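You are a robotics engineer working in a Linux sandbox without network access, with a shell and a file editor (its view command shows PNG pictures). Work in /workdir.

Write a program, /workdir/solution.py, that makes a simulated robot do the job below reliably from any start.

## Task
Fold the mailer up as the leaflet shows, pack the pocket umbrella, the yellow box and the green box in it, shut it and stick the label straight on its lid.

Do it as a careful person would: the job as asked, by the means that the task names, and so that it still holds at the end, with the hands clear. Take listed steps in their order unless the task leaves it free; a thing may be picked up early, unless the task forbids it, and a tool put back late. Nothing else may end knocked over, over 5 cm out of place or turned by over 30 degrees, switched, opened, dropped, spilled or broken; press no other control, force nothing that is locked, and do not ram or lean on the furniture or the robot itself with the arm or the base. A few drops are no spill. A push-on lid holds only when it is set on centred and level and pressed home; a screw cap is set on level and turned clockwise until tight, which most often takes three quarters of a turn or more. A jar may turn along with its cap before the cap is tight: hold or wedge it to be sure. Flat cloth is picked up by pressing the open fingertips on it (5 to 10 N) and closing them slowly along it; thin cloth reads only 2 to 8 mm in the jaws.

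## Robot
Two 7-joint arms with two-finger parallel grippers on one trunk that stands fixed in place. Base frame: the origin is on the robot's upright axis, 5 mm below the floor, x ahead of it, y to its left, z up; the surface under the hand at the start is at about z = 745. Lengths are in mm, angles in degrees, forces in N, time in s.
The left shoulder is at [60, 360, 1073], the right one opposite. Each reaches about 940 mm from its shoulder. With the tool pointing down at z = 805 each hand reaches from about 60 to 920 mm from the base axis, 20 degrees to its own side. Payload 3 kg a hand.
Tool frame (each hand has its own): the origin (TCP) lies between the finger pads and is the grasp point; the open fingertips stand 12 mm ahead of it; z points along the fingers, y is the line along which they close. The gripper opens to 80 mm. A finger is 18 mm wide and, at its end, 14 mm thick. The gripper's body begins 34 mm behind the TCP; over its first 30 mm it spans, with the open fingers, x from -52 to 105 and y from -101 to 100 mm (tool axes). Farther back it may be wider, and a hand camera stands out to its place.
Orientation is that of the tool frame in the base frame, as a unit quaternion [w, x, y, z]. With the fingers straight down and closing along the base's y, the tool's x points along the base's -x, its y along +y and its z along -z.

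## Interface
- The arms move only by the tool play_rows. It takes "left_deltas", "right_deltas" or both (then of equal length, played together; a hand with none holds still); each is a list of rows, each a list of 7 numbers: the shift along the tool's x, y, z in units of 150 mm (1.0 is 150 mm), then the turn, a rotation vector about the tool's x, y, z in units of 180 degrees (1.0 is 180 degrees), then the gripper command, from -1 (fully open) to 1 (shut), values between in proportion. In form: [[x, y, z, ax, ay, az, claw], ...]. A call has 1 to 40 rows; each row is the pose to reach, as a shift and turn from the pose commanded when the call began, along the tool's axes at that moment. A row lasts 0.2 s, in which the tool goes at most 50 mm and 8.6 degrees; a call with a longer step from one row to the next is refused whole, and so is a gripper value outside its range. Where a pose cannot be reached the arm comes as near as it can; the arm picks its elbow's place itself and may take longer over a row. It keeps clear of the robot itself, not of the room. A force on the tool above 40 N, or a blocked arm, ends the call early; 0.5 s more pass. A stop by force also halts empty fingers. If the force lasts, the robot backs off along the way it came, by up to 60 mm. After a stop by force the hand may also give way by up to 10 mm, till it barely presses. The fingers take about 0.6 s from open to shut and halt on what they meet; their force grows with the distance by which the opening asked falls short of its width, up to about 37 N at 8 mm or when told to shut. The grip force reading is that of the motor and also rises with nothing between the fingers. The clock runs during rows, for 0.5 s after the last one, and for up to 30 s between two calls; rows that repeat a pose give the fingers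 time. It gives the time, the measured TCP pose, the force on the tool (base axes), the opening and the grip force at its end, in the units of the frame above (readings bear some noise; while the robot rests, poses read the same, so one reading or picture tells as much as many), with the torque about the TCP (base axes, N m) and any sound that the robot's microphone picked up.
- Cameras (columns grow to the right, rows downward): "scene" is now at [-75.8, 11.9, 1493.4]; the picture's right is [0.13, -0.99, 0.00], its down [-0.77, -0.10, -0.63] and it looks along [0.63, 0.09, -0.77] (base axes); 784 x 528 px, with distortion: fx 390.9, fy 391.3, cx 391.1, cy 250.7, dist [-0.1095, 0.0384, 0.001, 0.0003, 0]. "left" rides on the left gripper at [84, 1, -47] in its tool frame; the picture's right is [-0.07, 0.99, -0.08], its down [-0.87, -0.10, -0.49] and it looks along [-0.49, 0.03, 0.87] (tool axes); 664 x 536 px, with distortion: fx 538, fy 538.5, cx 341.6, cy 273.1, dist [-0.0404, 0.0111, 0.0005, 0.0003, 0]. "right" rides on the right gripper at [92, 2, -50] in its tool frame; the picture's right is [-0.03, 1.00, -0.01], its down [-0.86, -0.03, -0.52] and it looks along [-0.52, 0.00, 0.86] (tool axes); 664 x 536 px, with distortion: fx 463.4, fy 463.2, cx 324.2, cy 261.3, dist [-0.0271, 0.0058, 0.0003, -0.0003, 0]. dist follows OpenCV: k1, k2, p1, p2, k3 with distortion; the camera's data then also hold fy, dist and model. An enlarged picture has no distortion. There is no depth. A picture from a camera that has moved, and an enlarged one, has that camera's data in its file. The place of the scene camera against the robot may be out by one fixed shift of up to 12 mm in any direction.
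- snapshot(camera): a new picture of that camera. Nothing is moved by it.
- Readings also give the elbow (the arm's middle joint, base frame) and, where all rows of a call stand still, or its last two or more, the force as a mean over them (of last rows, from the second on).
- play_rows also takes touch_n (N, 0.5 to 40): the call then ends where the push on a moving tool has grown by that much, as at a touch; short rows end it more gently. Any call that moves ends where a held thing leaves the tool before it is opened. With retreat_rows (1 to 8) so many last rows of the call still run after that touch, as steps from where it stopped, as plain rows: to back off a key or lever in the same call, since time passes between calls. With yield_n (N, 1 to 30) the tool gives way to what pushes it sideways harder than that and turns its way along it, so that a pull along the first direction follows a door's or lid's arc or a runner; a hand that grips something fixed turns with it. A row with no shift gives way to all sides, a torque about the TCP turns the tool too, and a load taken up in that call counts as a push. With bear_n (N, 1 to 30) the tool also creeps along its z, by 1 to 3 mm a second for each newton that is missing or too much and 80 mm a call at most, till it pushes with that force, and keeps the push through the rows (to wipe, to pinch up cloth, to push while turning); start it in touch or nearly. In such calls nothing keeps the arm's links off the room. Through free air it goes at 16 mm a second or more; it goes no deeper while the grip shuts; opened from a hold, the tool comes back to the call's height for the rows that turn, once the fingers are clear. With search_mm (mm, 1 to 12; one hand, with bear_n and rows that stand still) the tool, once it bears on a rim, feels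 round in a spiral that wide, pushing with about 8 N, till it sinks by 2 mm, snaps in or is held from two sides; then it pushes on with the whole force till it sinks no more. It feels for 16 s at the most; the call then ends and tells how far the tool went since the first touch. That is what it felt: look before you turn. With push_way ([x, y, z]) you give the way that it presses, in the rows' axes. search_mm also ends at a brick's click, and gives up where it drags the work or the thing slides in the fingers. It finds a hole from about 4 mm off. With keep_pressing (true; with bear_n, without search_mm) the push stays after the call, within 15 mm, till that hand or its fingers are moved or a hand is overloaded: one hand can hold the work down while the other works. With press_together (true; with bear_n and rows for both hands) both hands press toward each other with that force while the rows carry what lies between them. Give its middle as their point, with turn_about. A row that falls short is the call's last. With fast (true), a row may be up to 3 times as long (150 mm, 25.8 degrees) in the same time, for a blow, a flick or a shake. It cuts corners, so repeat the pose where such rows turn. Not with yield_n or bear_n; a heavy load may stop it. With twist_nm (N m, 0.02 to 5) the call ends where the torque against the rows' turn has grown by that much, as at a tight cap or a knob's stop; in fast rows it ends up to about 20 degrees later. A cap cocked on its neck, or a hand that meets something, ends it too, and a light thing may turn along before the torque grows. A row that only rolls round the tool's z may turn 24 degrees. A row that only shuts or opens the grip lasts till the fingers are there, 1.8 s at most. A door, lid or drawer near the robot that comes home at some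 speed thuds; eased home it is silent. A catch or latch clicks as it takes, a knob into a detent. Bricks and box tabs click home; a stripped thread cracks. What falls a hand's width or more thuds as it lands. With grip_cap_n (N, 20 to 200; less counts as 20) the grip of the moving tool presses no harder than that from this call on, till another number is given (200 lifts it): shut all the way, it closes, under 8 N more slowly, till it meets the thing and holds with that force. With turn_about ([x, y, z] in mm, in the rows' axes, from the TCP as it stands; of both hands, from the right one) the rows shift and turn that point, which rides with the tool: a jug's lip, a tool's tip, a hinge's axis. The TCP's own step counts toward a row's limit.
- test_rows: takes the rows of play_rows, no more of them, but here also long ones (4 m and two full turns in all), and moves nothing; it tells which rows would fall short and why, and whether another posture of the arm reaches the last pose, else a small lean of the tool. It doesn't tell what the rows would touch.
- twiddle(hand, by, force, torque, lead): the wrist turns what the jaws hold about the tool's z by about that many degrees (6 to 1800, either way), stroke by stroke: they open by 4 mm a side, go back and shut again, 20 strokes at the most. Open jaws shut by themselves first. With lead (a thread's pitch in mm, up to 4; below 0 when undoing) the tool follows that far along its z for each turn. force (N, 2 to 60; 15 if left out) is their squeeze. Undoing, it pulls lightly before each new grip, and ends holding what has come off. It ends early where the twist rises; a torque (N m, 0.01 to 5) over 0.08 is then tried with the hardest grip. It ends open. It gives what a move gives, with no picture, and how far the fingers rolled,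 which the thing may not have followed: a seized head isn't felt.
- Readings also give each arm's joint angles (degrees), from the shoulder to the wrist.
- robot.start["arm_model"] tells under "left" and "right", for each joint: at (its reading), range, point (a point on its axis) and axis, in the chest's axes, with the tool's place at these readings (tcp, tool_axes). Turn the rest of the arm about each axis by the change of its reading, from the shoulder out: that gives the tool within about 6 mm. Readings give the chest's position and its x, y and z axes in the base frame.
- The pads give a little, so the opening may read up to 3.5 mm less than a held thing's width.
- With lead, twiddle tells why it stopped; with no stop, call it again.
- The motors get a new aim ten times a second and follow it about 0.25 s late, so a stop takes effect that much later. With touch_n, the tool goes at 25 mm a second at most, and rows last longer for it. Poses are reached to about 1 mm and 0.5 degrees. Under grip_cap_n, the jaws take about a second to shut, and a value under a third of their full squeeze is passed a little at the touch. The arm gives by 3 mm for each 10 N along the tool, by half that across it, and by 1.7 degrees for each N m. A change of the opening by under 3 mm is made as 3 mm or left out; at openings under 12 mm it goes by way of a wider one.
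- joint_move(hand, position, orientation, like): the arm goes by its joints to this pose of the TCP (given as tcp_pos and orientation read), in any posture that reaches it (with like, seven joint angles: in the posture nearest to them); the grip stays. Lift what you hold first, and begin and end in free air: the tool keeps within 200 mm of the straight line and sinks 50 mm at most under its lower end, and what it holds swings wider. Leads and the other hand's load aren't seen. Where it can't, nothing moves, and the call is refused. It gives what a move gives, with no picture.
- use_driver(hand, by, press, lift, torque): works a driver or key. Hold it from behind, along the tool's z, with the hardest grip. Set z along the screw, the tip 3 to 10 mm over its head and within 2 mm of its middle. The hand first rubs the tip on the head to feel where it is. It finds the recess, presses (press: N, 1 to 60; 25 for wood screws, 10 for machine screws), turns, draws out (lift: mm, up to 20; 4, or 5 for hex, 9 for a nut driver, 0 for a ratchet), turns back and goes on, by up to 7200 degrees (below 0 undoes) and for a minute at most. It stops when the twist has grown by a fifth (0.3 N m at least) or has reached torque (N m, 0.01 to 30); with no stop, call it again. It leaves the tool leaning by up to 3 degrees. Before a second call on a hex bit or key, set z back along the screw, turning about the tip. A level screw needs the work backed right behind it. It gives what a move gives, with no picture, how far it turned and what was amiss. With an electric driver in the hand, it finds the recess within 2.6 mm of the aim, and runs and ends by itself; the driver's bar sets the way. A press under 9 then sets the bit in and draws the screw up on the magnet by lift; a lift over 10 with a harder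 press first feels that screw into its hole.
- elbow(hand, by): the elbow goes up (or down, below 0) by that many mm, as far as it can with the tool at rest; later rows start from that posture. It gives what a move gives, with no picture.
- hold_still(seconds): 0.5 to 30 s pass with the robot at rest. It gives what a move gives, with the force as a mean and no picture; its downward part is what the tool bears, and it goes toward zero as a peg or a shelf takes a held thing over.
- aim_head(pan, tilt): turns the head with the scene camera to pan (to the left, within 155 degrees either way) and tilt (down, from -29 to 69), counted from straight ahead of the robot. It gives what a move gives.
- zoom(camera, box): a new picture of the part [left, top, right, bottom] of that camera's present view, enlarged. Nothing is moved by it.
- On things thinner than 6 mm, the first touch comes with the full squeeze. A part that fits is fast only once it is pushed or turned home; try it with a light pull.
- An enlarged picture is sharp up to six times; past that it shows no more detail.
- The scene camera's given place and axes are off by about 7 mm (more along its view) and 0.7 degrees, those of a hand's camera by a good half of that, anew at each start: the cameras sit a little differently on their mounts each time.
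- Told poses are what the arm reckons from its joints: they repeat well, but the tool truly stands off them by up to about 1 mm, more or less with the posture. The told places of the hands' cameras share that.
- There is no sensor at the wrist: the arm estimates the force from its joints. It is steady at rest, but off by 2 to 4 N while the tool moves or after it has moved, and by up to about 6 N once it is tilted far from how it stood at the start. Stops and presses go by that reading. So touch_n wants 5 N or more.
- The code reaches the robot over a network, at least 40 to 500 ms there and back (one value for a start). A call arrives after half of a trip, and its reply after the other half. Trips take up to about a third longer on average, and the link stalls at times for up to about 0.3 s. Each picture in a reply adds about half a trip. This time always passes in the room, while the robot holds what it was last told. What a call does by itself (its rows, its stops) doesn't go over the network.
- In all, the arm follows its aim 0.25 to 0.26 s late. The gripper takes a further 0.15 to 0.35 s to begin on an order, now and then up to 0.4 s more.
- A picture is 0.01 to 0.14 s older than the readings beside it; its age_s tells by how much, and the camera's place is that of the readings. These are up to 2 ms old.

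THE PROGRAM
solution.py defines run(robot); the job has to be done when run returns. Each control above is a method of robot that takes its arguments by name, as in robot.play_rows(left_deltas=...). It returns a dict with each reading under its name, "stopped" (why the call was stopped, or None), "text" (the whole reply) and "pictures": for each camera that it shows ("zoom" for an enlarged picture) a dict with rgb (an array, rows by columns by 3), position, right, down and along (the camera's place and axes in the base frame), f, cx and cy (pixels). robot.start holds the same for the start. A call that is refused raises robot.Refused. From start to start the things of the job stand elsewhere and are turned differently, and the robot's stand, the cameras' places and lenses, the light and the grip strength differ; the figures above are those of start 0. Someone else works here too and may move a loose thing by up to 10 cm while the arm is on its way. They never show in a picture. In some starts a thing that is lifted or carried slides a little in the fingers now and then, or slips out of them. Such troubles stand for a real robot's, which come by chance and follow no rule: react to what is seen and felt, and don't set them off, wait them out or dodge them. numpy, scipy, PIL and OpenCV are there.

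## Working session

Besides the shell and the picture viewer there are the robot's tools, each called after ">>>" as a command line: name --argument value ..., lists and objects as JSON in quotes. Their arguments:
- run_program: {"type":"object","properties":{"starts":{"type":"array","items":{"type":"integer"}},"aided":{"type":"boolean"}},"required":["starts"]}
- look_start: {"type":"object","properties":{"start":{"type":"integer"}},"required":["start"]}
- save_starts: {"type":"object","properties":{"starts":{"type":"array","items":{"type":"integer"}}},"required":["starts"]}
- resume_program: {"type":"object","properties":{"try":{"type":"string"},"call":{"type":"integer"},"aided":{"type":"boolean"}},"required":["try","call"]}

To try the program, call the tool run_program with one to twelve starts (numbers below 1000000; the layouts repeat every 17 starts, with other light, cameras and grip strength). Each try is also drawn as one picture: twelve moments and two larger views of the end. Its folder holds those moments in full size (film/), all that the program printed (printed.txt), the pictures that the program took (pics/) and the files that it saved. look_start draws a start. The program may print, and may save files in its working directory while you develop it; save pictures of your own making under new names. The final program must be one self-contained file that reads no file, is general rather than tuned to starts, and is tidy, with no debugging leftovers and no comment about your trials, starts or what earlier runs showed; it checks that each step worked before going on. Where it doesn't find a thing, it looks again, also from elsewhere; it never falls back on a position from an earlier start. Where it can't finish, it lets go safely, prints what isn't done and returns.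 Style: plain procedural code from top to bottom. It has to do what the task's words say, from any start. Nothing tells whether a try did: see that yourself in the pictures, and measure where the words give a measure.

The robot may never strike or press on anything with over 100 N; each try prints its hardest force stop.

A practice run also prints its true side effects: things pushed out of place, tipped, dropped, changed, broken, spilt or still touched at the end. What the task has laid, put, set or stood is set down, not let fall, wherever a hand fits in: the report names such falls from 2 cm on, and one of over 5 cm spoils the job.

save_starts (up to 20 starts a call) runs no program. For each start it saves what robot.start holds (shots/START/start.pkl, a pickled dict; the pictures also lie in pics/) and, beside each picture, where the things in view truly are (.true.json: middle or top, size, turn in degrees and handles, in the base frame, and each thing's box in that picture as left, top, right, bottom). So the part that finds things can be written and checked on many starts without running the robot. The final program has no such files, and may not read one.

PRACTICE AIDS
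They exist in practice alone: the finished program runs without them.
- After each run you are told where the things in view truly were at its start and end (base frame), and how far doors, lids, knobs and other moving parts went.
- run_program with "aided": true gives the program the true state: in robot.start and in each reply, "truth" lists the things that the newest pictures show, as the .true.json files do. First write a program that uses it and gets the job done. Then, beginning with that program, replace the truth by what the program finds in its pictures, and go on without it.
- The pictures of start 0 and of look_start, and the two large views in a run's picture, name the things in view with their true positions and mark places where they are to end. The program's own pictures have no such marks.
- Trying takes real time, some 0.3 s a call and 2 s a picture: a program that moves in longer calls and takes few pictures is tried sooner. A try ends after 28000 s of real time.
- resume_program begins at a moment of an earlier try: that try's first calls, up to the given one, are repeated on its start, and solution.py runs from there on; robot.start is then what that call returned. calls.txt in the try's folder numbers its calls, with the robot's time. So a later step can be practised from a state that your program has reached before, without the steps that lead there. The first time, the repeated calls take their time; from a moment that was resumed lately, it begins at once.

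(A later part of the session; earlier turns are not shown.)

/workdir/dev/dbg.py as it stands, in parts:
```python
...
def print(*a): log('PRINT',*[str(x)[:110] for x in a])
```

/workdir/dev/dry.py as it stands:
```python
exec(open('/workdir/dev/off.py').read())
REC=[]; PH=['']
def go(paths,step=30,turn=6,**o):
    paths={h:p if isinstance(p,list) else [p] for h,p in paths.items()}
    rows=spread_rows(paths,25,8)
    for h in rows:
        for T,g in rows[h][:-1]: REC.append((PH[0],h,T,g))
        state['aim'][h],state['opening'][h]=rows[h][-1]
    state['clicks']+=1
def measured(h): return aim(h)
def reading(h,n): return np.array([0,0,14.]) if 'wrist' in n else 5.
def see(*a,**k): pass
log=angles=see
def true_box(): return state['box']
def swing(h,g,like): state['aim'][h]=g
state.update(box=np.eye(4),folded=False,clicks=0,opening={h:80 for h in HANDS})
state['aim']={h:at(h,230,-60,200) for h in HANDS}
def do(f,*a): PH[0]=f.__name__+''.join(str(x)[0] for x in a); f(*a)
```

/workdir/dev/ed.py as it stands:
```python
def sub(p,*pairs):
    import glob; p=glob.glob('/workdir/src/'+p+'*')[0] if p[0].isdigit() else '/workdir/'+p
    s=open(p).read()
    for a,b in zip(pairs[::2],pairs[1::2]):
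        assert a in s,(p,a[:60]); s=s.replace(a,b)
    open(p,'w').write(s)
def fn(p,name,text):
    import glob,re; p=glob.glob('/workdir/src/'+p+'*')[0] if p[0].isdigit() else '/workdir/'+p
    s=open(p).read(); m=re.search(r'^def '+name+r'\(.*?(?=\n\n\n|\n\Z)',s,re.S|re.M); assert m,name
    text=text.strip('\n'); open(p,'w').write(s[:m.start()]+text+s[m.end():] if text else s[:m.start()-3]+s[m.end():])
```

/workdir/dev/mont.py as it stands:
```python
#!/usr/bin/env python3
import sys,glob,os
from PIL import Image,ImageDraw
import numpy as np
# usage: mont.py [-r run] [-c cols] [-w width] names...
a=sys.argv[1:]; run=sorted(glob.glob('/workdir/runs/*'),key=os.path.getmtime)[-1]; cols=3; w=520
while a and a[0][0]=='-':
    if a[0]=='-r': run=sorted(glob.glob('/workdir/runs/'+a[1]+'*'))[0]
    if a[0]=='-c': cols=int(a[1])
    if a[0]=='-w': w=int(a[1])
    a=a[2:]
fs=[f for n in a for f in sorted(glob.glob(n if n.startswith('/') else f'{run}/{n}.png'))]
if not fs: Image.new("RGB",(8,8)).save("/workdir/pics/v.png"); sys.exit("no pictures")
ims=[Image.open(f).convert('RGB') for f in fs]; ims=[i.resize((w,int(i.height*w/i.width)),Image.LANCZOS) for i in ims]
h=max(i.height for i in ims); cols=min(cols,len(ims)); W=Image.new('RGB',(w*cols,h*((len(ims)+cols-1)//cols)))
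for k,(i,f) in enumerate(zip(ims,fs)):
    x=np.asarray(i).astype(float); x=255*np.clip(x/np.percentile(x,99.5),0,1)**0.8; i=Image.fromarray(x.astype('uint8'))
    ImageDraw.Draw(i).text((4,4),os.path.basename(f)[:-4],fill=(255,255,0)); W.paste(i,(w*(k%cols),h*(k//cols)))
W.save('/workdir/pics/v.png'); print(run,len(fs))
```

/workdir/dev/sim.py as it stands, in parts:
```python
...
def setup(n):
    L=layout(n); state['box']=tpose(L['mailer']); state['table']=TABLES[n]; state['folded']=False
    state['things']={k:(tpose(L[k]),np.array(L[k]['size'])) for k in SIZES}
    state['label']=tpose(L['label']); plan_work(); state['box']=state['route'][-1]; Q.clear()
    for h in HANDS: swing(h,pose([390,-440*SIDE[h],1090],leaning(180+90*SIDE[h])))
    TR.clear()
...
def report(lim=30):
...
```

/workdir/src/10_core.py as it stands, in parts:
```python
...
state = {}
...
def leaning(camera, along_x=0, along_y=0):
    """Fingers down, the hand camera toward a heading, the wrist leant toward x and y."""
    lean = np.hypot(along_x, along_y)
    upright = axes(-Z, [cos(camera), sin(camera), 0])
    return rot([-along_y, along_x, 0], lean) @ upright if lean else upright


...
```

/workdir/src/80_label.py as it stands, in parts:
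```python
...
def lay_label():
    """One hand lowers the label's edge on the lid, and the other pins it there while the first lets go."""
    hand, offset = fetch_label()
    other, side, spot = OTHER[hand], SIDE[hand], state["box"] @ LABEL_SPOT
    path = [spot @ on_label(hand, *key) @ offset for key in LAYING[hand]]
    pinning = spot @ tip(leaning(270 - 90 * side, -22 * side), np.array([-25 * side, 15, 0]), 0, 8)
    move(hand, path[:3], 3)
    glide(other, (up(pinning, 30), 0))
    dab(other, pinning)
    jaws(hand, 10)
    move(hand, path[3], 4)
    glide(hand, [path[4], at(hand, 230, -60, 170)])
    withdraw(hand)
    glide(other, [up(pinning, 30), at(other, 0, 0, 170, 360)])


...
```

>>> resume_program --try "112_start10" --call 336 --aided true

```text
start 10: the program ran to its end; ended at 759 s after 22 calls; force stops 1, the hardest at 41 N; side effects: um label is still touched; picture: runs/116_start10/film.png
truly, at the start (base frame, mm): mailer middle [406.0, 46.0, 748.0], turned -75.0 degrees; pocket umbrella middle [410.0, 414.0, 760.0], turned -107.0 degrees; mailer inside top [410.0, 47.0, 750.0], turned -75.0 degrees; yellow box middle [516.0, 348.0, 758.0], turned 144.0 degrees; green box middle [302.0, -269.0, 759.0], turned -22.0 degrees; label middle [381.0, -331.0, 822.0], turned -113.0 degrees; label feeder middle [416.0, -346.0, 784.0], turned -113.0 degrees; mailer right inner wall middle [458.0, -143.0, 748.0], turned to 0.0 degrees (shut 90.0, open 0.0); mailer right back ear middle [526.0, -53.0, 748.0], turned to 0.0 degrees (shut 90.0, open 0.0); mailer right wall top middle [450.0, -113.0, 748.0], turned to 0.0 degrees (shut 90.0, open 0.0); mailer right lid wing middle [611.0, -15.0, 748.0], turned to 0.0 degrees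 (shut 90.0, open 0.0); mailer right outer wall middle [441.0, -81.0, 748.0], turned to 0.0 degrees (shut 90.0, open 0.0); mailer left lid wing middle [550.0, 204.0, 748.0], turned to 0.0 degrees (shut 90.0, open 0.0); leaflet middle [836.0, 6.0, 879.0], turned -97.0 degrees; mailer left back ear middle [458.0, 193.0, 748.0], turned to 0.0 degrees (shut 90.0, open 0.0); mailer left inner wall middle [354.0, 236.0, 748.0], turned to 0.0 degrees (shut 90.0, open 0.0)
truly, at the end (base frame, mm): mailer middle [518.0, 4.0, 748.0], turned -88.0 degrees; label middle [525.0, -12.0, 819.0], turned -85.0 degrees; mailer lid middle [518.0, 4.0, 804.0], turned to 91.2 degrees (shut 90.0, open 0.0); mailer tuck flap middle [459.0, 2.0, 776.0], turned to 88.3 degrees (shut 90.0, open 0.0); mailer front wall middle [456.0, 2.0, 777.0], turned to 89.3 degrees (shut 90.0, open 0.0); mailer right wall top middle [520.0, -96.0, 806.0], turned to 89.3 degrees (shut 90.0, open 0.0); mailer right lid wing middle [520.0, -89.0, 782.0], turned to 88.9 degrees (shut 90.0, open 0.0); mailer right inner wall middle [520.0, -93.0, 778.0], turned to 90.0 degrees (shut 90.0, open 0.0); mailer right outer wall middle [521.0, -100.0, 777.0], turned to 89.5 degrees (shut 90.0, open 0.0); mailer back wall middle [579.0, 6.0, 777.0], turned to 91.0 degrees (shut 90.0, open 0.0); mailer left wall top middle [515.0, 104.0, 806.0], turned to 88.8 degrees (shut 90.0, open 0.0); mailer left inner wall middle [515.0, 100.0, 778.0], turned to 90.5 degrees (shut 90.0, open 0.0); mailer left outer wall middle [515.0, 107.0, 777.0], turned to 89.5 degrees (shut 90.0, open 0.0); leaflet middle [836.0, 6.0, 879.0], turned -97.0 degrees; label feeder middle [416.0, -346.0, 784.0], turned -113.0 degrees
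truly, parts that move: mailer right inner wall turns from 90 (shut) to 0 (open) degrees: 0 at the start, 0 to 108.3 on the way, 90 at the end; mailer right back ear turns from 90 (shut) to 0 (open) degrees: 0 at the start, 0 to 145.7 on the way, 89.5 at the end; mailer right wall top turns from 90 (shut) to 0 (open) degrees: 0 at the start, 0 to 99.1 on the way, 89.3 at the end; mailer right lid wing turns from 90 (shut) to 0 (open) degrees: 0 at the start, -0.2 to 119.8 on the way, 88.9 at the end; mailer right outer wall turns from 90 (shut) to 0 (open) degrees: 0 at the start, -0.1 to 90.5 on the way, 89.5 at the end; mailer left lid wing turns from 90 (shut) to 0 (open) degrees: 0 at the start, 0 to 120.7 on the way, 88.9 at the end; mailer left back ear turns from 90 (shut) to 0 (open) degrees: 0 at the start, 0 to 150.5 on the way, 89.5 at the end; mailer left inner wall turns from 90 (shut) to 0 (open) degrees: 0 at the start, -0.5 to 110.7 on the way, 90.5 at the end
```

```bash
cd /workdir; T=14 W=260 dev/lg; python3 dev/mont.py -c 4 -w 390 $(ls /workdir/runs/116*/*la[yi]*.png)
```

```text
/workdir/runs/116_start10
#343 label on box [ 330.  -148.6   75.   -25. ] 0 [821.0, 823.0] 0.64 err [-1.1  3.7 -0.   0.4]
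held 0.49 [ 0.5 -2.5  0.  -2.5]
 #356 lay_label r e[5.6 2.3] F[1 2 2] g0.0[-28  39  54 128 -23  21 -54] stopped in row 2 (left hand): force at 41 N (the r 
EXC Trouble('the right arm stopped: stopped in row 2 (left hand): the force on the tool passed its limit at 41 N (the readings are from after the stop); the commanded pose is now the measured one') [('run', 1741), ('rest', 1730), ('steps', 1717), ('lay_label',
#358 pic 02exc b=91.0 lid=91.2 wR=88.9 flap=88.3 ('at', [1, -2, 0], 0)ls: cannot access '/workdir/runs/116*/*la[yi]*.png': No such file or directory
no pictures
```

View /workdir/pics/v.png

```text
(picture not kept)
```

```bash
cd /workdir/dev; cat > t47.py <<'E'
exec(open('sim.py').read())
for n in (10,):
    setup(n); state['box']=state['places']['packing']; lay_label(); print(n,report(40))
E
python3 t47.py; python3 - <<'E'
exec(open('/workdir/dev/ed.py').read())
sub('80','leaning(270 - 90 * side, -22 * side)','leaning(270 - 90 * side, 10 - 32 * side)')
E
python3 t47.py; cd ..; dev/mk e37
```

```text
10 {'lay_labelL gap': -12, 'lay_labelR gap': -37, 'lay_labelR hgap': 4, 'dabR gap': -38, 'dabR hgap': -1, 'feelR gap': -33, 'feelR hgap': -11, 'lay_labelL hgap': -2}
10 {'lay_labelL gap': 23, 'lay_labelR gap': 26}
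```

>>> resume_program --try "112_start10" --call 336 --aided true

```text
start 10: the program ran to its end; ended at 830 s after 65 calls; force stops 0; side effects: none; picture: runs/117_start10/film.png
truly, at the start (base frame, mm): mailer middle [406.0, 46.0, 748.0], turned -75.0 degrees; pocket umbrella middle [410.0, 414.0, 760.0], turned -107.0 degrees; mailer inside top [410.0, 47.0, 750.0], turned -75.0 degrees; yellow box middle [516.0, 348.0, 758.0], turned 144.0 degrees; green box middle [302.0, -269.0, 759.0], turned -22.0 degrees; label middle [381.0, -331.0, 822.0], turned -113.0 degrees; label feeder middle [416.0, -346.0, 784.0], turned -113.0 degrees; mailer right inner wall middle [458.0, -143.0, 748.0], turned to 0.0 degrees (shut 90.0, open 0.0); mailer right back ear middle [526.0, -53.0, 748.0], turned to 0.0 degrees (shut 90.0, open 0.0); mailer right wall top middle [450.0, -113.0, 748.0], turned to 0.0 degrees (shut 90.0, open 0.0); mailer right lid wing middle [611.0, -15.0, 748.0], turned to 0.0 degrees (shut 90.0, open 0.0); mailer right outer wall middle [441.0, -81.0, 748.0], turned to 0.0 degrees (shut 90.0, open 0.0); mailer left lid wing middle [550.0, 204.0, 748.0], turned to 0.0 degrees (shut 90.0, open 0.0); leaflet middle [836.0, 6.0, 879.0], turned -97.0 degrees; mailer left back ear middle [458.0, 193.0, 748.0], turned to 0.0 degrees (shut 90.0, open 0.0); mailer left inner wall middle [354.0, 236.0, 748.0], turned to 0.0 degrees (shut 90.0, open 0.0)
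truly, at the end (base frame, mm): mailer middle [518.0, 4.0, 748.0], turned -88.0 degrees; label middle [521.0, -21.0, 806.0], turned -86.0 degrees; label feeder middle [416.0, -346.0, 784.0], turned -113.0 degrees
truly, parts that move: mailer right inner wall turns from 90 (shut) to 0 (open) degrees: 0 at the start, 0 to 90 on the way, 90 at the end; mailer right back ear turns from 90 (shut) to 0 (open) degrees: 0 at the start, 0 to 0 on the way, 0 at the end; mailer right wall top turns from 90 (shut) to 0 (open) degrees: 0 at the start, 0 to 89.3 on the way, 89.3 at the end; mailer right lid wing turns from 90 (shut) to 0 (open) degrees: 0 at the start, 0 to 88.9 on the way, 88.9 at the end; mailer right outer wall turns from 90 (shut) to 0 (open) degrees: 0 at the start, 0 to 89.5 on the way, 89.5 at the end; mailer left lid wing turns from 90 (shut) to 0 (open) degrees: 0 at the start, 0 to 0 on the way, 0 at the end; mailer left back ear turns from 90 (shut) to 0 (open) degrees: 0 at the start, 0 to 0 on the way, 0 at the end; mailer left inner wall turns from 90 (shut) to 0 (open) degrees: 0 at the start, 0 to 90.5 on the way, 90.5 at the end
```

```bash
cd /workdir; T=14 W=260 dev/lg; python3 dev/mont.py -c 4 -w 390 $(ls /workdir/runs/117*/[0-9]*.png | tail -4)
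```

```text
/workdir/runs/117_start10
#343 label on box [ 330.  -148.6   75.   -25. ] 0 [821.0, 823.0] 0.65 err [-1.1  3.6 -0.   0.4]
held 0.49 [ 2.2 -3.2  0.  -2.4]
#356 pic 02lay b=91.0 lid=91.2 wR=88.9 flap=88.3 ('at', [1, -2, 0], 0)
#356 label on box [26.1  2.1 71.   2. ] 18 [804.0, 832.0]
#359 pic 03lay b=91.0 lid=91.3 wR=88.9 flap=88.3 ('at', [1, -2, 0], 0)
#359 label on box [26.1  2.1 71.   2. ] 21 [804.0, 832.0]
[365 lay_label] #369 label on box [25.1  2.1 59.   2. ] 2 [804.0, 808.0] 1.0 err [-1.1  0.7  1.7 -0.8]
#399 label on box [25.1  2.1 59.   2. ] 2 [804.0, 808.0] 1.0 err [-0.7  1.1  1.7 -0.9]
[401 press_label] 
/workdir/runs/117_start10 4
```

View /workdir/pics/v.png

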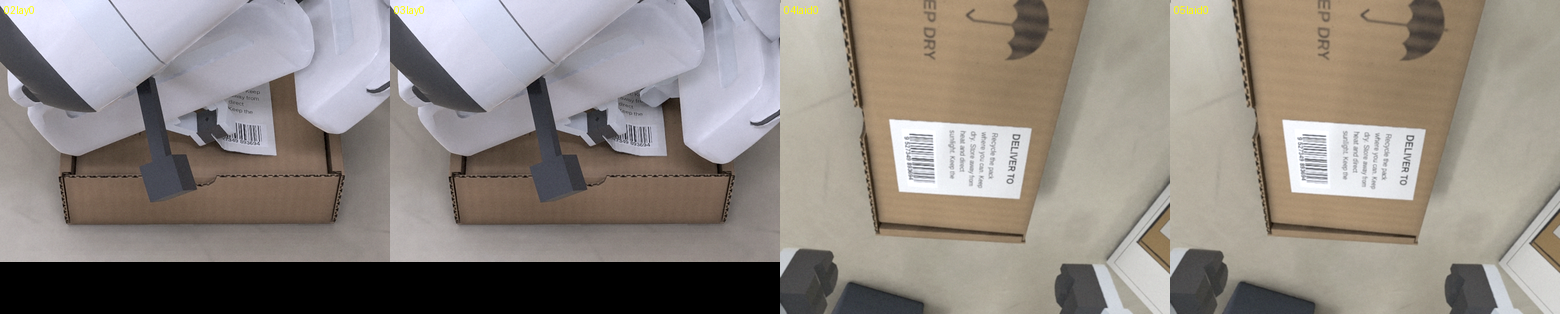

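```bash
cd /workdir; dev/mk e28
```

```text
(no output)
```

>>> run_program --starts '[11,12,16,6,4,9]' --aided true

```text
start 11: the program ran to its end; ended at 992 s after 425 calls; force stops 0; side effects: none; picture: runs/118_start11/film.png
truly, at the start (base frame, mm): mailer middle [467.0, 166.0, 743.0], turned -2.0 degrees; pocket umbrella middle [528.0, 591.0, 754.0], turned 119.0 degrees; mailer inside top [467.0, 170.0, 744.0], turned -2.0 degrees; green box middle [323.0, -83.0, 753.0], turned -81.0 degrees; label middle [490.0, -182.0, 816.0], turned -85.0 degrees; mailer front wall middle [464.0, 76.0, 743.0], turned to 0.0 degrees (shut 90.0, open 0.0); mailer tuck flap middle [476.0, 431.0, 743.0], turned to -0.0 degrees (shut 90.0, open 0.0); mailer right front ear middle [591.0, 73.0, 743.0], turned to -0.0 degrees (shut 90.0, open 0.0); label feeder middle [527.0, -179.0, 779.0], turned -85.0 degrees; mailer lid middle [473.0, 346.0, 743.0], turned to -0.0 degrees (shut 90.0, open 0.0); mailer left front ear middle [337.0, 81.0, 743.0], turned to -0.0 degrees (shut 90.0, open 0.0); mailer left lid wing middle [360.0, 351.0, 743.0], turned to 0.0 degrees (shut 90.0, open 0.0); mailer right lid wing middle [587.0, 343.0, 743.0], turned to 0.0 degrees (shut 90.0, open 0.0); mailer right outer wall middle [600.0, 162.0, 743.0], turned to 0.0 degrees (shut 90.0, open 0.0); mailer right wall top middle [632.0, 161.0, 743.0], turned to 0.0 degrees (shut 90.0, open 0.0); mailer left outer wall middle [335.0, 171.0, 743.0], turned to 0.0 degrees (shut 90.0, open 0.0)
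truly, at the end (base frame, mm): label middle [502.0, 133.0, 800.0], turned -90.0 degrees; mailer left wall top middle [494.0, 259.0, 801.0], turned to 90.4 degrees (shut 90.0, open 0.0); mailer left outer wall middle [494.0, 262.0, 772.0], turned to 89.5 degrees (shut 90.0, open 0.0); mailer left inner wall middle [494.0, 255.0, 772.0], turned to 88.9 degrees (shut 90.0, open 0.0); mailer lid middle [498.0, 158.0, 798.0], turned to 91.5 degrees (shut 90.0, open 0.0); mailer front wall middle [435.0, 156.0, 771.0], turned to 89.4 degrees (shut 90.0, open 0.0); label feeder middle [527.0, -179.0, 779.0], turned -85.0 degrees; mailer tuck flap middle [439.0, 156.0, 770.0], turned to 88.0 degrees (shut 90.0, open 0.0)
truly, parts that move: mailer front wall turns from 90 (shut) to 0 (open) degrees: 0 at the start, 0 to 89.4 on the way, 89.4 at the end; mailer tuck flap turns from 90 (shut) to 0 (open) degrees: -0 at the start, -0.5 to 115.1 on the way, 88 at the end; mailer right front ear turns from 90 (shut) to 0 (open) degrees: -0 at the start, -0 to 156.5 on the way, 89.5 at the end; mailer lid turns from 90 (shut) to 0 (open) degrees: -0 at the start, -55.8 to 91.5 on the way, 91.5 at the end; mailer left front ear turns from 90 (shut) to 0 (open) degrees: -0 at the start, -0 to 156.3 on the way, 89.5 at the end; mailer left lid wing turns from 90 (shut) to 0 (open) degrees: 0 at the start, -0.5 to 120.2 on the way, 88.9 at the end; mailer right lid wing turns from 90 (shut) to 0 (open) degrees: 0 at the start, 0 to 120.9 on the way, 88.9 at the end; mailer right outer wall turns from 90 (shut) to 0 (open) degrees: 0 at the start, -0.2 to 90.5 on the way, 89.5 at the end

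start 12: the program ran to its end; ended at 1000 s after 494 calls; force stops 1, the hardest at 40 N; side effects: none; picture: runs/118_start12/film.png
truly, at the start (base frame, mm): mailer middle [644.0, -81.0, 750.0], turned 69.0 degrees; pocket umbrella middle [554.0, 376.0, 762.0], turned -14.0 degrees; mailer inside top [640.0, -80.0, 752.0], turned 69.0 degrees; yellow box middle [574.0, 222.0, 760.0], turned 81.0 degrees; green box middle [447.0, -356.0, 760.0], turned -126.0 degrees; label middle [537.0, -423.0, 824.0], turned -80.0 degrees; mailer left back ear middle [516.0, -169.0, 750.0], turned to 0.0 degrees (shut 90.0, open 0.0); mailer right back ear middle [605.0, 69.0, 750.0], turned to 0.0 degrees (shut 90.0, open 0.0); mailer left inner wall middle [575.0, -265.0, 750.0], turned to 0.0 degrees (shut 90.0, open 0.0); mailer left wall top middle [586.0, -235.0, 750.0], turned to 0.0 degrees (shut 90.0, open 0.0); mailer right lid wing middle [514.0, 89.0, 750.0], turned to 0.0 degrees (shut 90.0, open 0.0); mailer left lid wing middle [435.0, -124.0, 750.0], turned to 0.0 degrees (shut 90.0, open 0.0); mailer left outer wall middle [598.0, -205.0, 750.0], turned to 0.0 degrees (shut 90.0, open 0.0); mailer right wall top middle [702.0, 73.0, 750.0], turned to 0.0 degrees (shut 90.0, open 0.0); mailer right inner wall middle [713.0, 103.0, 750.0], turned to 0.0 degrees (shut 90.0, open 0.0); label feeder middle [574.0, -416.0, 786.0], turned -80.0 degrees
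truly, at the end (base frame, mm): label middle [519.0, -32.0, 808.0], turned -90.0 degrees; label feeder middle [574.0, -416.0, 786.0], turned -80.0 degrees
truly, parts that move: mailer left back ear turns from 90 (shut) to 0 (open) degrees: 0 at the start, 0 to 157.4 on the way, 89.5 at the end; mailer right back ear turns from 90 (shut) to 0 (open) degrees: 0 at the start, 0 to 156.5 on the way, 89.5 at the end; mailer left inner wall turns from 90 (shut) to 0 (open) degrees: 0 at the start, 0 to 107.1 on the way, 89 at the end; mailer left wall top turns from 90 (shut) to 0 (open) degrees: 0 at the start, -0.2 to 99.3 on the way, 90.2 at the end; mailer right lid wing turns from 90 (shut) to 0 (open) degrees: 0 at the start, -0.2 to 120.5 on the way, 88.9 at the end; mailer left lid wing turns from 90 (shut) to 0 (open) degrees: 0 at the start, -0.3 to 119.9 on the way, 88.9 at the end; mailer left outer wall turns from 90 (shut) to 0 (open) degrees: 0 at the start, -0.3 to 90.5 on the way, 89.5 at the end; mailer right wall top turns from 90 (shut) to 0 (open) degrees: 0 at the start, 0 to 99.1 on the way, 89.4 at the end

start 16: the program ran to its end; ended at 369 s after 196 calls; force stops 0; side effects: um box left front ear is still touched; um box right front ear is still touched; um box right back ear is still touched; picture: runs/118_start16/film.png
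truly, at the start (base frame, mm): mailer middle [478.0, -62.0, 739.0], turned -60.0 degrees; pocket umbrella middle [548.0, 335.0, 750.0], turned 126.0 degrees; mailer inside top [481.0, -60.0, 740.0], turned -60.0 degrees; yellow box middle [476.0, -403.0, 749.0], turned 175.0 degrees; green box middle [513.0, 198.0, 749.0], turned -43.0 degrees; label middle [593.0, -342.0, 812.0], turned -63.0 degrees; label feeder middle [627.0, -325.0, 775.0], turned -63.0 degrees; mailer right inner wall middle [577.0, -232.0, 739.0], turned to 0.0 degrees (shut 90.0, open 0.0); mailer right front ear middle [465.0, -217.0, 739.0], turned to -0.0 degrees (shut 90.0, open 0.0); mailer right wall top middle [561.0, -205.0, 739.0], turned to 0.0 degrees (shut 90.0, open 0.0); mailer left lid wing middle [576.0, 127.0, 739.0], turned to 0.0 degrees (shut 90.0, open 0.0); mailer right outer wall middle [545.0, -177.0, 739.0], turned to 0.0 degrees (shut 90.0, open 0.0); mailer tuck flap middle [706.0, 72.0, 739.0], turned to -0.0 degrees (shut 90.0, open 0.0); mailer left back ear middle [490.0, 93.0, 739.0], turned to 0.0 degrees (shut 90.0, open 0.0); mailer lid middle [632.0, 29.0, 739.0], turned to -0.0 degrees (shut 90.0, open 0.0); mailer right back ear middle [619.0, -127.0, 739.0], turned to 0.0 degrees (shut 90.0, open 0.0)
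truly, at the end (base frame, mm): mailer middle [508.0, 43.0, 739.0], turned -90.0 degrees; pocket umbrella middle [745.0, 437.0, 750.0], turned 126.0 degrees; mailer inside top [512.0, 43.0, 740.0], turned -90.0 degrees; yellow box middle [450.0, -473.0, 749.0], turned 175.0 degrees; green box middle [654.0, 366.0, 749.0], turned -43.0 degrees; label middle [593.0, -342.0, 812.0], turned -63.0 degrees; mailer left front ear middle [474.0, 146.0, 765.0], turned to 83.2 degrees (shut 90.0, open 0.0); mailer right front ear middle [475.0, -59.0, 765.0], turned to 86.5 degrees (shut 90.0, open 0.0); mailer left outer wall middle [508.0, 175.0, 739.0], turned to 0.3 degrees (shut 90.0, open 0.0); mailer left back ear middle [542.0, 147.0, 766.0], turned to 82.2 degrees (shut 90.0, open 0.0); mailer right outer wall middle [508.0, -90.0, 739.0], turned to 0.5 degrees (shut 90.0, open 0.0); mailer left wall top middle [508.0, 208.0, 739.0], turned to 0.8 degrees (shut 90.0, open 0.0); mailer right wall top middle [508.0, -122.0, 739.0], turned to 0.3 degrees (shut 90.0, open 0.0); mailer right back ear middle [542.0, -59.0, 766.0], turned to 85.3 degrees (shut 90.0, open 0.0); mailer right inner wall middle [508.0, -154.0, 740.0], turned to 0.0 degrees (shut 90.0, open 0.0); mailer left inner wall middle [508.0, 240.0, 740.0], turned to 0.9 degrees (shut 90.0, open 0.0)
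truly, parts that move: mailer right inner wall turns from 90 (shut) to 0 (open) degrees: 0 at the start, 0 to 0 on the way, 0 at the end; mailer right front ear turns from 90 (shut) to 0 (open) degrees: -0 at the start, -0 to 156.7 on the way, 86.5 at the end; mailer right wall top turns from 90 (shut) to 0 (open) degrees: 0 at the start, 0 to 0.3 on the way, 0.3 at the end; mailer left lid wing turns from 90 (shut) to 0 (open) degrees: 0 at the start, 0 to 0.2 on the way, 0.2 at the end; mailer right outer wall turns from 90 (shut) to 0 (open) degrees: 0 at the start, -0.2 to 2.3 on the way, 0.5 at the end; mailer tuck flap turns from 90 (shut) to 0 (open) degrees: -0 at the start, -0 to -0 on the way, 0 at the end; mailer left back ear turns from 90 (shut) to 0 (open) degrees: 0 at the start, 0 to 160.6 on the way, 82.2 at the end; mailer lid turns from 90 (shut) to 0 (open) degrees: -0 at the start, -0.2 to 1.9 on the way, -0.1 at the end

start 6: the program ran to its end; ended at 848 s after 424 calls; force stops 0; side effects: none; picture: runs/118_start6/film.png
truly, at the start (base frame, mm): mailer middle [528.0, -36.0, 751.0], turned -25.0 degrees; pocket umbrella middle [555.0, 336.0, 763.0], turned 100.0 degrees; mailer inside top [530.0, -33.0, 753.0], turned -25.0 degrees; yellow box middle [526.0, -251.0, 761.0], turned -72.0 degrees; green box middle [449.0, 327.0, 761.0], turned -53.0 degrees; label middle [624.0, -331.0, 825.0], turned -70.0 degrees; mailer front wall middle [490.0, -118.0, 751.0], turned to 0.0 degrees (shut 90.0, open 0.0); mailer right front ear middle [605.0, -171.0, 751.0], turned to -0.0 degrees (shut 90.0, open 0.0); label feeder middle [660.0, -318.0, 787.0], turned -70.0 degrees; mailer tuck flap middle [641.0,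 203.0, 751.0], turned to -0.0 degrees (shut 90.0, open 0.0); mailer right outer wall middle [648.0, -93.0, 751.0], turned to 0.0 degrees (shut 90.0, open 0.0); mailer right wall top middle [677.0, -107.0, 751.0], turned to 0.0 degrees (shut 90.0, open 0.0); mailer left front ear middle [375.0, -63.0, 751.0], turned to -0.0 degrees (shut 90.0, open 0.0); mailer right inner wall middle [706.0, -120.0, 751.0], turned to 0.0 degrees (shut 90.0, open 0.0); mailer left lid wing middle [503.0, 176.0, 751.0], turned to 0.0 degrees (shut 90.0, open 0.0); mailer lid middle [605.0, 126.0, 751.0], turned to -0.0 degrees (shut 90.0, open 0.0)
truly, at the end (base frame, mm): yellow box middle [452.0, -428.0, 761.0], turned -72.0 degrees; label middle [523.0, -14.0, 809.0], turned -87.0 degrees; label feeder middle [660.0, -318.0, 787.0], turned -70.0 degrees
truly, parts that move: mailer front wall turns from 90 (shut) to 0 (open) degrees: 0 at the start, 0 to 90.6 on the way, 89.4 at the end; mailer right front ear turns from 90 (shut) to 0 (open) degrees: -0 at the start, -0 to 160 on the way, 89.5 at the end; mailer tuck flap turns from 90 (shut) to 0 (open) degrees: -0 at the start, -2 to 114.6 on the way, 88 at the end; mailer right outer wall turns from 90 (shut) to 0 (open) degrees: 0 at the start, -0.3 to 90.5 on the way, 89.5 at the end; mailer right wall top turns from 90 (shut) to 0 (open) degrees: 0 at the start, 0 to 99.2 on the way, 89.4 at the end; mailer left front ear turns from 90 (shut) to 0 (open) degrees: -0 at the start, -0 to 157.8 on the way, 89.5 at the end; mailer right inner wall turns from 90 (shut) to 0 (open) degrees: 0 at the start, 0 to 109.5 on the way, 89.9 at the end; mailer left lid wing turns from 90 (shut) to 0 (open) degrees: 0 at the start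, 0 to 119.7 on the way, 88.9 at the end

start 4: the program ran to its end; ended at 276 s after 139 calls; force stops 1, the hardest at 57 N; side effects: um box front is still touched; um box left front ear is still touched; picture: runs/118_start4/film.png
truly, at the start (base frame, mm): mailer middle [504.0, 141.0, 744.0], turned -97.0 degrees; pocket umbrella middle [662.0, 352.0, 755.0], turned -125.0 degrees; mailer inside top [508.0, 140.0, 745.0], turned -97.0 degrees; yellow box middle [433.0, -137.0, 753.0], turned 158.0 degrees; green box middle [441.0, 425.0, 754.0], turned -64.0 degrees; label middle [566.0, -255.0, 817.0], turned -107.0 degrees; mailer right inner wall middle [481.0, -55.0, 744.0], turned to 0.0 degrees (shut 90.0, open 0.0); mailer right front ear middle [401.0, 25.0, 744.0], turned to -0.0 degrees (shut 90.0, open 0.0); mailer right wall top middle [485.0, -23.0, 744.0], turned to 0.0 degrees (shut 90.0, open 0.0); mailer right outer wall middle [489.0, 9.0, 744.0], turned to 0.0 degrees (shut 90.0, open 0.0); mailer left front ear middle [431.0, 278.0, 744.0], turned to -0.0 degrees (shut 90.0, open 0.0); mailer right back ear middle [578.0, 4.0, 744.0], turned to 0.0 degrees (shut 90.0, open 0.0); mailer left wall top middle [524.0, 304.0, 744.0], turned to 0.0 degrees (shut 90.0, open 0.0); mailer left inner wall middle [527.0, 336.0, 744.0], turned to 0.0 degrees (shut 90.0, open 0.0); mailer left outer wall middle [520.0, 272.0, 744.0], turned to -0.0 degrees (shut 90.0, open 0.0); mailer front wall middle [415.0, 151.0, 744.0], turned to 0.0 degrees (shut 90.0, open 0.0)
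truly, at the end (base frame, mm): mailer middle [512.0, 94.0, 744.0], turned -96.0 degrees; pocket umbrella middle [645.0, 469.0, 755.0], turned -125.0 degrees; mailer inside top [516.0, 94.0, 745.0], turned -96.0 degrees; yellow box middle [437.0, -428.0, 753.0], turned 158.0 degrees; green box middle [427.0, 507.0, 754.0], turned -65.0 degrees; label middle [566.0, -255.0, 817.0], turned -107.0 degrees; mailer right front ear middle [439.0, -26.0, 772.0], turned to 0.6 degrees (shut 90.0, open 0.0); mailer left front ear middle [488.0, 201.0, 772.0], turned to 82.4 degrees (shut 90.0, open 0.0); mailer front wall middle [451.0, 100.0, 773.0], turned to 89.9 degrees (shut 90.0, open 0.0); mailer right outer wall middle [499.0, -38.0, 744.0], turned to 0.6 degrees (shut 90.0, open 0.0); mailer left outer wall middle [525.0, 226.0, 747.0], turned to 6.2 degrees (shut 90.0, open 0.0); mailer left wall top middle [528.0, 258.0, 752.0], turned to 24.8 degrees (shut 90.0, open 0.0); mailer right wall top middle [496.0, -70.0, 745.0], turned to 0.1 degrees (shut 90.0, open 0.0); mailer left inner wall middle [531.0, 284.0, 770.0], turned to 3.4 degrees (shut 90.0, open 0.0); mailer left back ear middle [580.0, 192.0, 782.0], turned to 82.1 degrees (shut 90.0, open 0.0); mailer right inner wall middle [493.0, -101.0, 745.0], turned to -0.0 degrees (shut 90.0, open 0.0)
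truly, parts that move: mailer right inner wall turns from 90 (shut) to 0 (open) degrees: 0 at the start, 0 to 0 on the way, -0 at the end; mailer right front ear turns from 90 (shut) to 0 (open) degrees: -0 at the start, -0 to 0.6 on the way, 0.6 at the end; mailer right wall top turns from 90 (shut) to 0 (open) degrees: 0 at the start, 0 to 0.1 on the way, 0.1 at the end; mailer right outer wall turns from 90 (shut) to 0 (open) degrees: 0 at the start, 0 to 2.2 on the way, 0.6 at the end; mailer left front ear turns from 90 (shut) to 0 (open) degrees: -0 at the start, -0 to 158.1 on the way, 82.4 at the end; mailer right back ear turns from 90 (shut) to 0 (open) degrees: 0 at the start, 0 to 0.5 on the way, 0.4 at the end; mailer left wall top turns from 90 (shut) to 0 (open) degrees: 0 at the start, 0 to 24.8 on the way, 24.8 at the end; mailer left inner wall turns from 90 (shut) to 0 (open) degrees: 0 at the start, 0 to 4 on the way, 3.4 at the end

start 9: the program ran to its end; ended at 961 s after 412 calls; force stops 0; side effects: none; picture: runs/118_start9/film.png
truly, at the start (base frame, mm): mailer middle [426.0, 68.0, 740.0], turned -72.0 degrees; pocket umbrella middle [650.0, 374.0, 751.0], turned -84.0 degrees; mailer inside top [430.0, 69.0, 742.0], turned -72.0 degrees; yellow box middle [426.0, 417.0, 750.0], turned -126.0 degrees; green box middle [464.0, -199.0, 751.0], turned 44.0 degrees; label middle [628.0, -191.0, 814.0], turned -86.0 degrees; mailer left back ear middle [473.0, 216.0, 740.0], turned to 0.0 degrees (shut 90.0, open 0.0); mailer left wall top middle [376.0, 225.0, 740.0], turned to 0.0 degrees (shut 90.0, open 0.0); mailer left inner wall middle [367.0, 256.0, 740.0], turned to 0.0 degrees (shut 90.0, open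 0.0); mailer left outer wall middle [386.0, 194.0, 740.0], turned to 0.0 degrees (shut 90.0, open 0.0); label feeder middle [666.0, -188.0, 776.0], turned -86.0 degrees; mailer left lid wing middle [564.0, 231.0, 740.0], turned to 0.0 degrees (shut 90.0, open 0.0); mailer right inner wall middle [485.0, -119.0, 740.0], turned to 0.0 degrees (shut 90.0, open 0.0); mailer right wall top middle [476.0, -89.0, 740.0], turned to 0.0 degrees (shut 90.0, open 0.0); mailer left front ear middle [303.0, 163.0, 740.0], turned to -0.0 degrees (shut 90.0, open 0.0); mailer back wall middle [513.0, 95.0, 740.0], turned to -0.0 degrees (shut 90.0, open 0.0)
truly, at the end (base frame, mm): label middle [505.0, 119.0, 798.0], turned -90.0 degrees; mailer left wall top middle [501.0, 243.0, 798.0], turned to 90.6 degrees (shut 90.0, open 0.0); mailer left outer wall middle [501.0, 246.0, 769.0], turned to 89.5 degrees (shut 90.0, open 0.0); mailer left inner wall middle [501.0, 239.0, 770.0], turned to 88.7 degrees (shut 90.0, open 0.0); grease tin middle [340.0, -803.0, 870.0], turned 178.0 degrees; mailer lid middle [503.0, 143.0, 796.0], turned to 91.5 degrees (shut 90.0, open 0.0); mailer front wall middle [441.0, 142.0, 769.0], turned to 89.4 degrees (shut 90.0, open 0.0); mailer tuck flap middle [444.0, 142.0, 768.0], turned to 88.0 degrees (shut 90.0, open 0.0)
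truly, parts that move: mailer left back ear turns from 90 (shut) to 0 (open) degrees: 0 at the start, 0 to 159.5 on the way, 89.5 at the end; mailer left wall top turns from 90 (shut) to 0 (open) degrees: 0 at the start, 0 to 99.2 on the way, 90.6 at the end; mailer left inner wall turns from 90 (shut) to 0 (open) degrees: 0 at the start, 0 to 105.5 on the way, 88.7 at the end; mailer left outer wall turns from 90 (shut) to 0 (open) degrees: 0 at the start, 0 to 90.5 on the way, 89.5 at the end; mailer left lid wing turns from 90 (shut) to 0 (open) degrees: 0 at the start, -0.6 to 119.6 on the way, 88.9 at the end; mailer right inner wall turns from 90 (shut) to 0 (open) degrees: 0 at the start, 0 to 107 on the way, 90.1 at the end; mailer right wall top turns from 90 (shut) to 0 (open) degrees: 0 at the start, 0 to 99.4 on the way, 89.2 at the end; mailer left front ear turns from 90 (shut) to 0 (open) degrees: -0 at the start, -0 to 154.3 on the way, 89.5 at the end
```

```bash
cd /workdir; T=14 W=260 dev/lg
```

```text
/workdir/runs/118_start11
#29 cal [469. 167.  -2.] 0 err [1.6 0.7 0.8 0.4]
[44 survey] again pocket umbrella
[83 clear_room] #87 blank [469. 167.  -2.] 0.93 err [1.8 0.9 0.8 0.4]
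 #95 withdraw l e[135.8  10.6] F[ 1 -1  0] g0.0[  19   27  -20  133 -164  -32  103] out of reach ['left hand out of reach, approached as far as the arm can: row 1 (row 1: joint 5, 6 at its end (1 is at the shoulder); short by 4.0 mm and 1.0 degrees)']
#100 blank [379. 157. -61.] 0.88 err [1.6 1.8 0.8 0.4]
#113 blank [334. 122. -83.] 0.87 err [0.7 1.9 0.8 0.2]
[113 turn_blank] [127 raise_walls] [186 fold_left_side] [222 fold_right_side]   items pocket [-2. 31. 16.] y0 t0 yellow [ 46. -27.  15.] y2 t0 green  [-46. -28.  15.] y1 t0
[302 pack] #364 locate [499. 159. -88.] 0.52 err [-0.6  2.2  0.8  0.2]
[364 shut] #370 label on box [339.5 -18.9  75.    3. ] 0 [815.0, 817.0] 0.77 err [0.4 0.1 3.1 0.2]
held 0.68 [-2.7 -2.6  0.   2. ]
[391 lay_label] #393 label on box [25.1  3.1 59.  -2. ] 2 [798.0, 802.0] 1.0 err [-0.1  0.8  1.8 -0.5]
#423 label on box [25.2  4.1 59.  -2. ] 2 [798.0, 802.0] 1.0 err [ 0.   0.2  1.8 -0.5]
[425 press_label] 
/workdir/runs/118_start12
#111 blank [533. -87.  27.] 0.87 err [-1.1 -0.1  0.6 -0.5]
#124 blank [ 527. -110.   12.] 0.82 err [-0.3 -0.2  0.6 -0.5]
#137 blank [515. -87.  -4.] 0.84 err [-0.4 -0.4  0.6  0.1]
#151 blank [497.  71. -91.] 0.89 err [ 1.2  0.8  0.6 -0.6]
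[151 turn_blank] [167 raise_walls]  #218 lock_side l e[4.1 2.3] F[2 0 2] g9.4[ 47  25 -19 135  18  21  12] stopped in row 6 (right hand): force at 40 N (the  
[225 fold_left_side] [263 fold_right_side] again yellow box
 #326 bring l e[230.1   9.9] F[ 2 -1 -1] g29.9[  4  32  -1 114   1  32 -17] stopped in row 8 (left hand): the held thing left  
PRINT Trying again: the left arm stopped: stopped in row 8 (left hand): the held thing left the tool; the commanded 
  items pocket [-3. 28. 16.] y0 t0 yellow [ 51. -29.  14.] y0 t0 green  [-46. -29.  14.] y0 t0
[373 pack] [435 shut] #441 label on box [417.3  13.7  75.    9. ] 0 [823.0, 825.0] 0.91 err [-0.7 -2.3  2.9 -0.2]
held 0.72 [-0.4  0.5  0.   1.8]
[460 lay_label] #462 label on box [26.   1.5 59.  -1. ] 2 [806.0, 810.0] 1.0 err [-0.5  0.5  1.6 -1.4]
#492 label on box [26.   2.5 59.  -1. ] 2 [806.0, 810.0] 1.0 err [-0.2 -0.4  1.6 -1.3]
[494 press_label] 
/workdir/runs/118_start16
#29 cal [478. -62. -60.] 0 err [-0.1 -0.5  0.9  0.5]
[38 survey] again pocket umbrella
[92 clear_room] #96 blank [478. -62. -59.] 0.85 err [-0.  -0.5  0.9  0.5]
#109 blank [438.  50. -79.] 0.87 err [ 0.1  0.3  0.9 -0.1]
#122 blank [437.  70. -84.] 0.9 err [-0.3 -0.3  0.9  0.1]
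[122 turn_blank] [136 raise_walls] EXC Trouble('the tabs did not click') [('run', 1734), ('steps', 1717), ('fold_left_side', 1276), ('lock_side', 1257)]
#196 pic 03exc b=91.0 f=92.1 beL=82.2 feL=83.2 ('at', [1, -2, 0], 0)
/workdir/runs/118_start4
#31 cal [504. 141. -97.] 0 err [-0.5  0.4  0.3 -0.1]
[40 survey] [85 clear_room] #89 blank [504. 141. -97.] 0.95 err [-0.4  0.5  0.3 -0.1]
#102 blank [419.  71. -87.] 0.9 err [-1.9 -1.3  0.3 -0.4]
[102 turn_blank] [116 raise_walls]  #137 take_front_wall l e[23.1  1.4] F[-2  2  4] g24.1[   3   13   20  150   51   13 -121] stopped in row 5 (left hand): force at 57 N (the r 
EXC Trouble('the left arm stopped: stopped in row 5 (left hand): the force on the tool passed its limit at 57 N (the readings are from after the stop); the commanded pose is now the measured one') [('run', 1734), ('steps', 1717), ('fold_left_side', 1268), ('ta
#139 pic 01exc beL=82.1 feL=82.4 H3L=3.4 H1L=6.2 H2L=24.8 ('at', [6, 4, -1], 0)
/workdir/runs/118_start6
#29 cal [529. -35. -24.] 0 err [0.6 1.3 0.5 0.7]
[38 survey] [81 clear_room] #85 blank [529. -35. -24.] 0.94 err [0.6 1.5 0.5 0.7]
 #93 withdraw l e[135.5  21.2] F[ 0  0 -1] g0.0[  50   23  -24  141 -163  -32  108] out of reach ['left hand out of reach, approached as far as the arm can: row 2 (row 2: joint 5, 6 at its end (1 is at the shoulder); short by 8.0 mm and 3.0 degrees)']
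#98 blank [383.  66. -83.] 0.92 err [ 0.8 -0.7  0.5  0.9]
[98 turn_blank] [114 raise_walls] [172 fold_left_side] [206 fold_right_side]  #255 pack_box l e[144.4  19.4] F[0 0 0] g38.4[-33  22  56 142 -27  26  30] stopped in row 4 (left hand): the held thing left  
PRINT Trying again: the left arm stopped: stopped in row 4 (left hand): the held thing left the tool; the commanded 
  items pocket [ 2.3 23.9 16. ] y-1 t0 yellow [430.7 -92.7  11. ] y15 t0 green  [ 43.9 -21.3  14. ] y0 t0
[301 pack] #365 locate [518.  11. -85.] 0.51 err [-0.8  0.3  0.5  1.2]
[365 shut] #371 label on box [347.6  82.   75.   16. ] 0 [824.0, 826.0] 0.64 err [ 0.5  4.7 -0.8  0.7]
held 0.8 [ 1.6 -6.   0.   2. ]
[390 lay_label] #392 label on box [23.3  3.4 59.  -1. ] 2 [807.0, 811.0] 1.0 err [-0.4 -1.5  1.5 -0. ]
#422 label on box [24.3  3.3 59.  -1. ] 2 [807.0, 811.0] 1.0 err [-1.3 -0.8  1.5 -0. ]
[424 press_label] 
/workdir/runs/118_start9
#31 cal [426.  68. -72.] 0 err [-0.2 -0.2 -0.4 -0.5]
[40 survey] [81 clear_room] #85 blank [426.  68. -72.] 0.87 err [-0.3 -0.2 -0.4 -0.5]
#98 blank [385.  70. -91.] 0.89 err [-0.2 -0.6 -0.4 -0.5]
[98 turn_blank] [112 raise_walls] [170 fold_left_side] [206 fold_right_side] again green box
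  items pocket [-1.5 26.  15. ] y1 t0 yellow [ 51.5 -29.9  14. ] y-1 t0 green  [-47.5 -28.2  15. ] y0 t0
[291 pack] #353 locate [502. 143. -89.] 0.52 err [ 0.3  0.1 -0.4 -0.1]
[353 shut] #359 label on box [336.1 120.2  75.    3. ] 0 [813.0, 814.0] 0.9 err [ 0.  -1.   0.8  0.1]
held 0.68 [0.7 0.7 0.  1.7]
[378 lay_label] #380 label on box [24.   1.6 59.  -1. ] 2 [796.0, 800.0] 1.0 err [-0.5  0.9  0.6 -1.4]
#410 label on box [24.   2.6 59.  -1. ] 2 [796.0, 800.0] 1.0 err [-0.4 -0.3  0.6 -1.4]
[412 press_label] 
```

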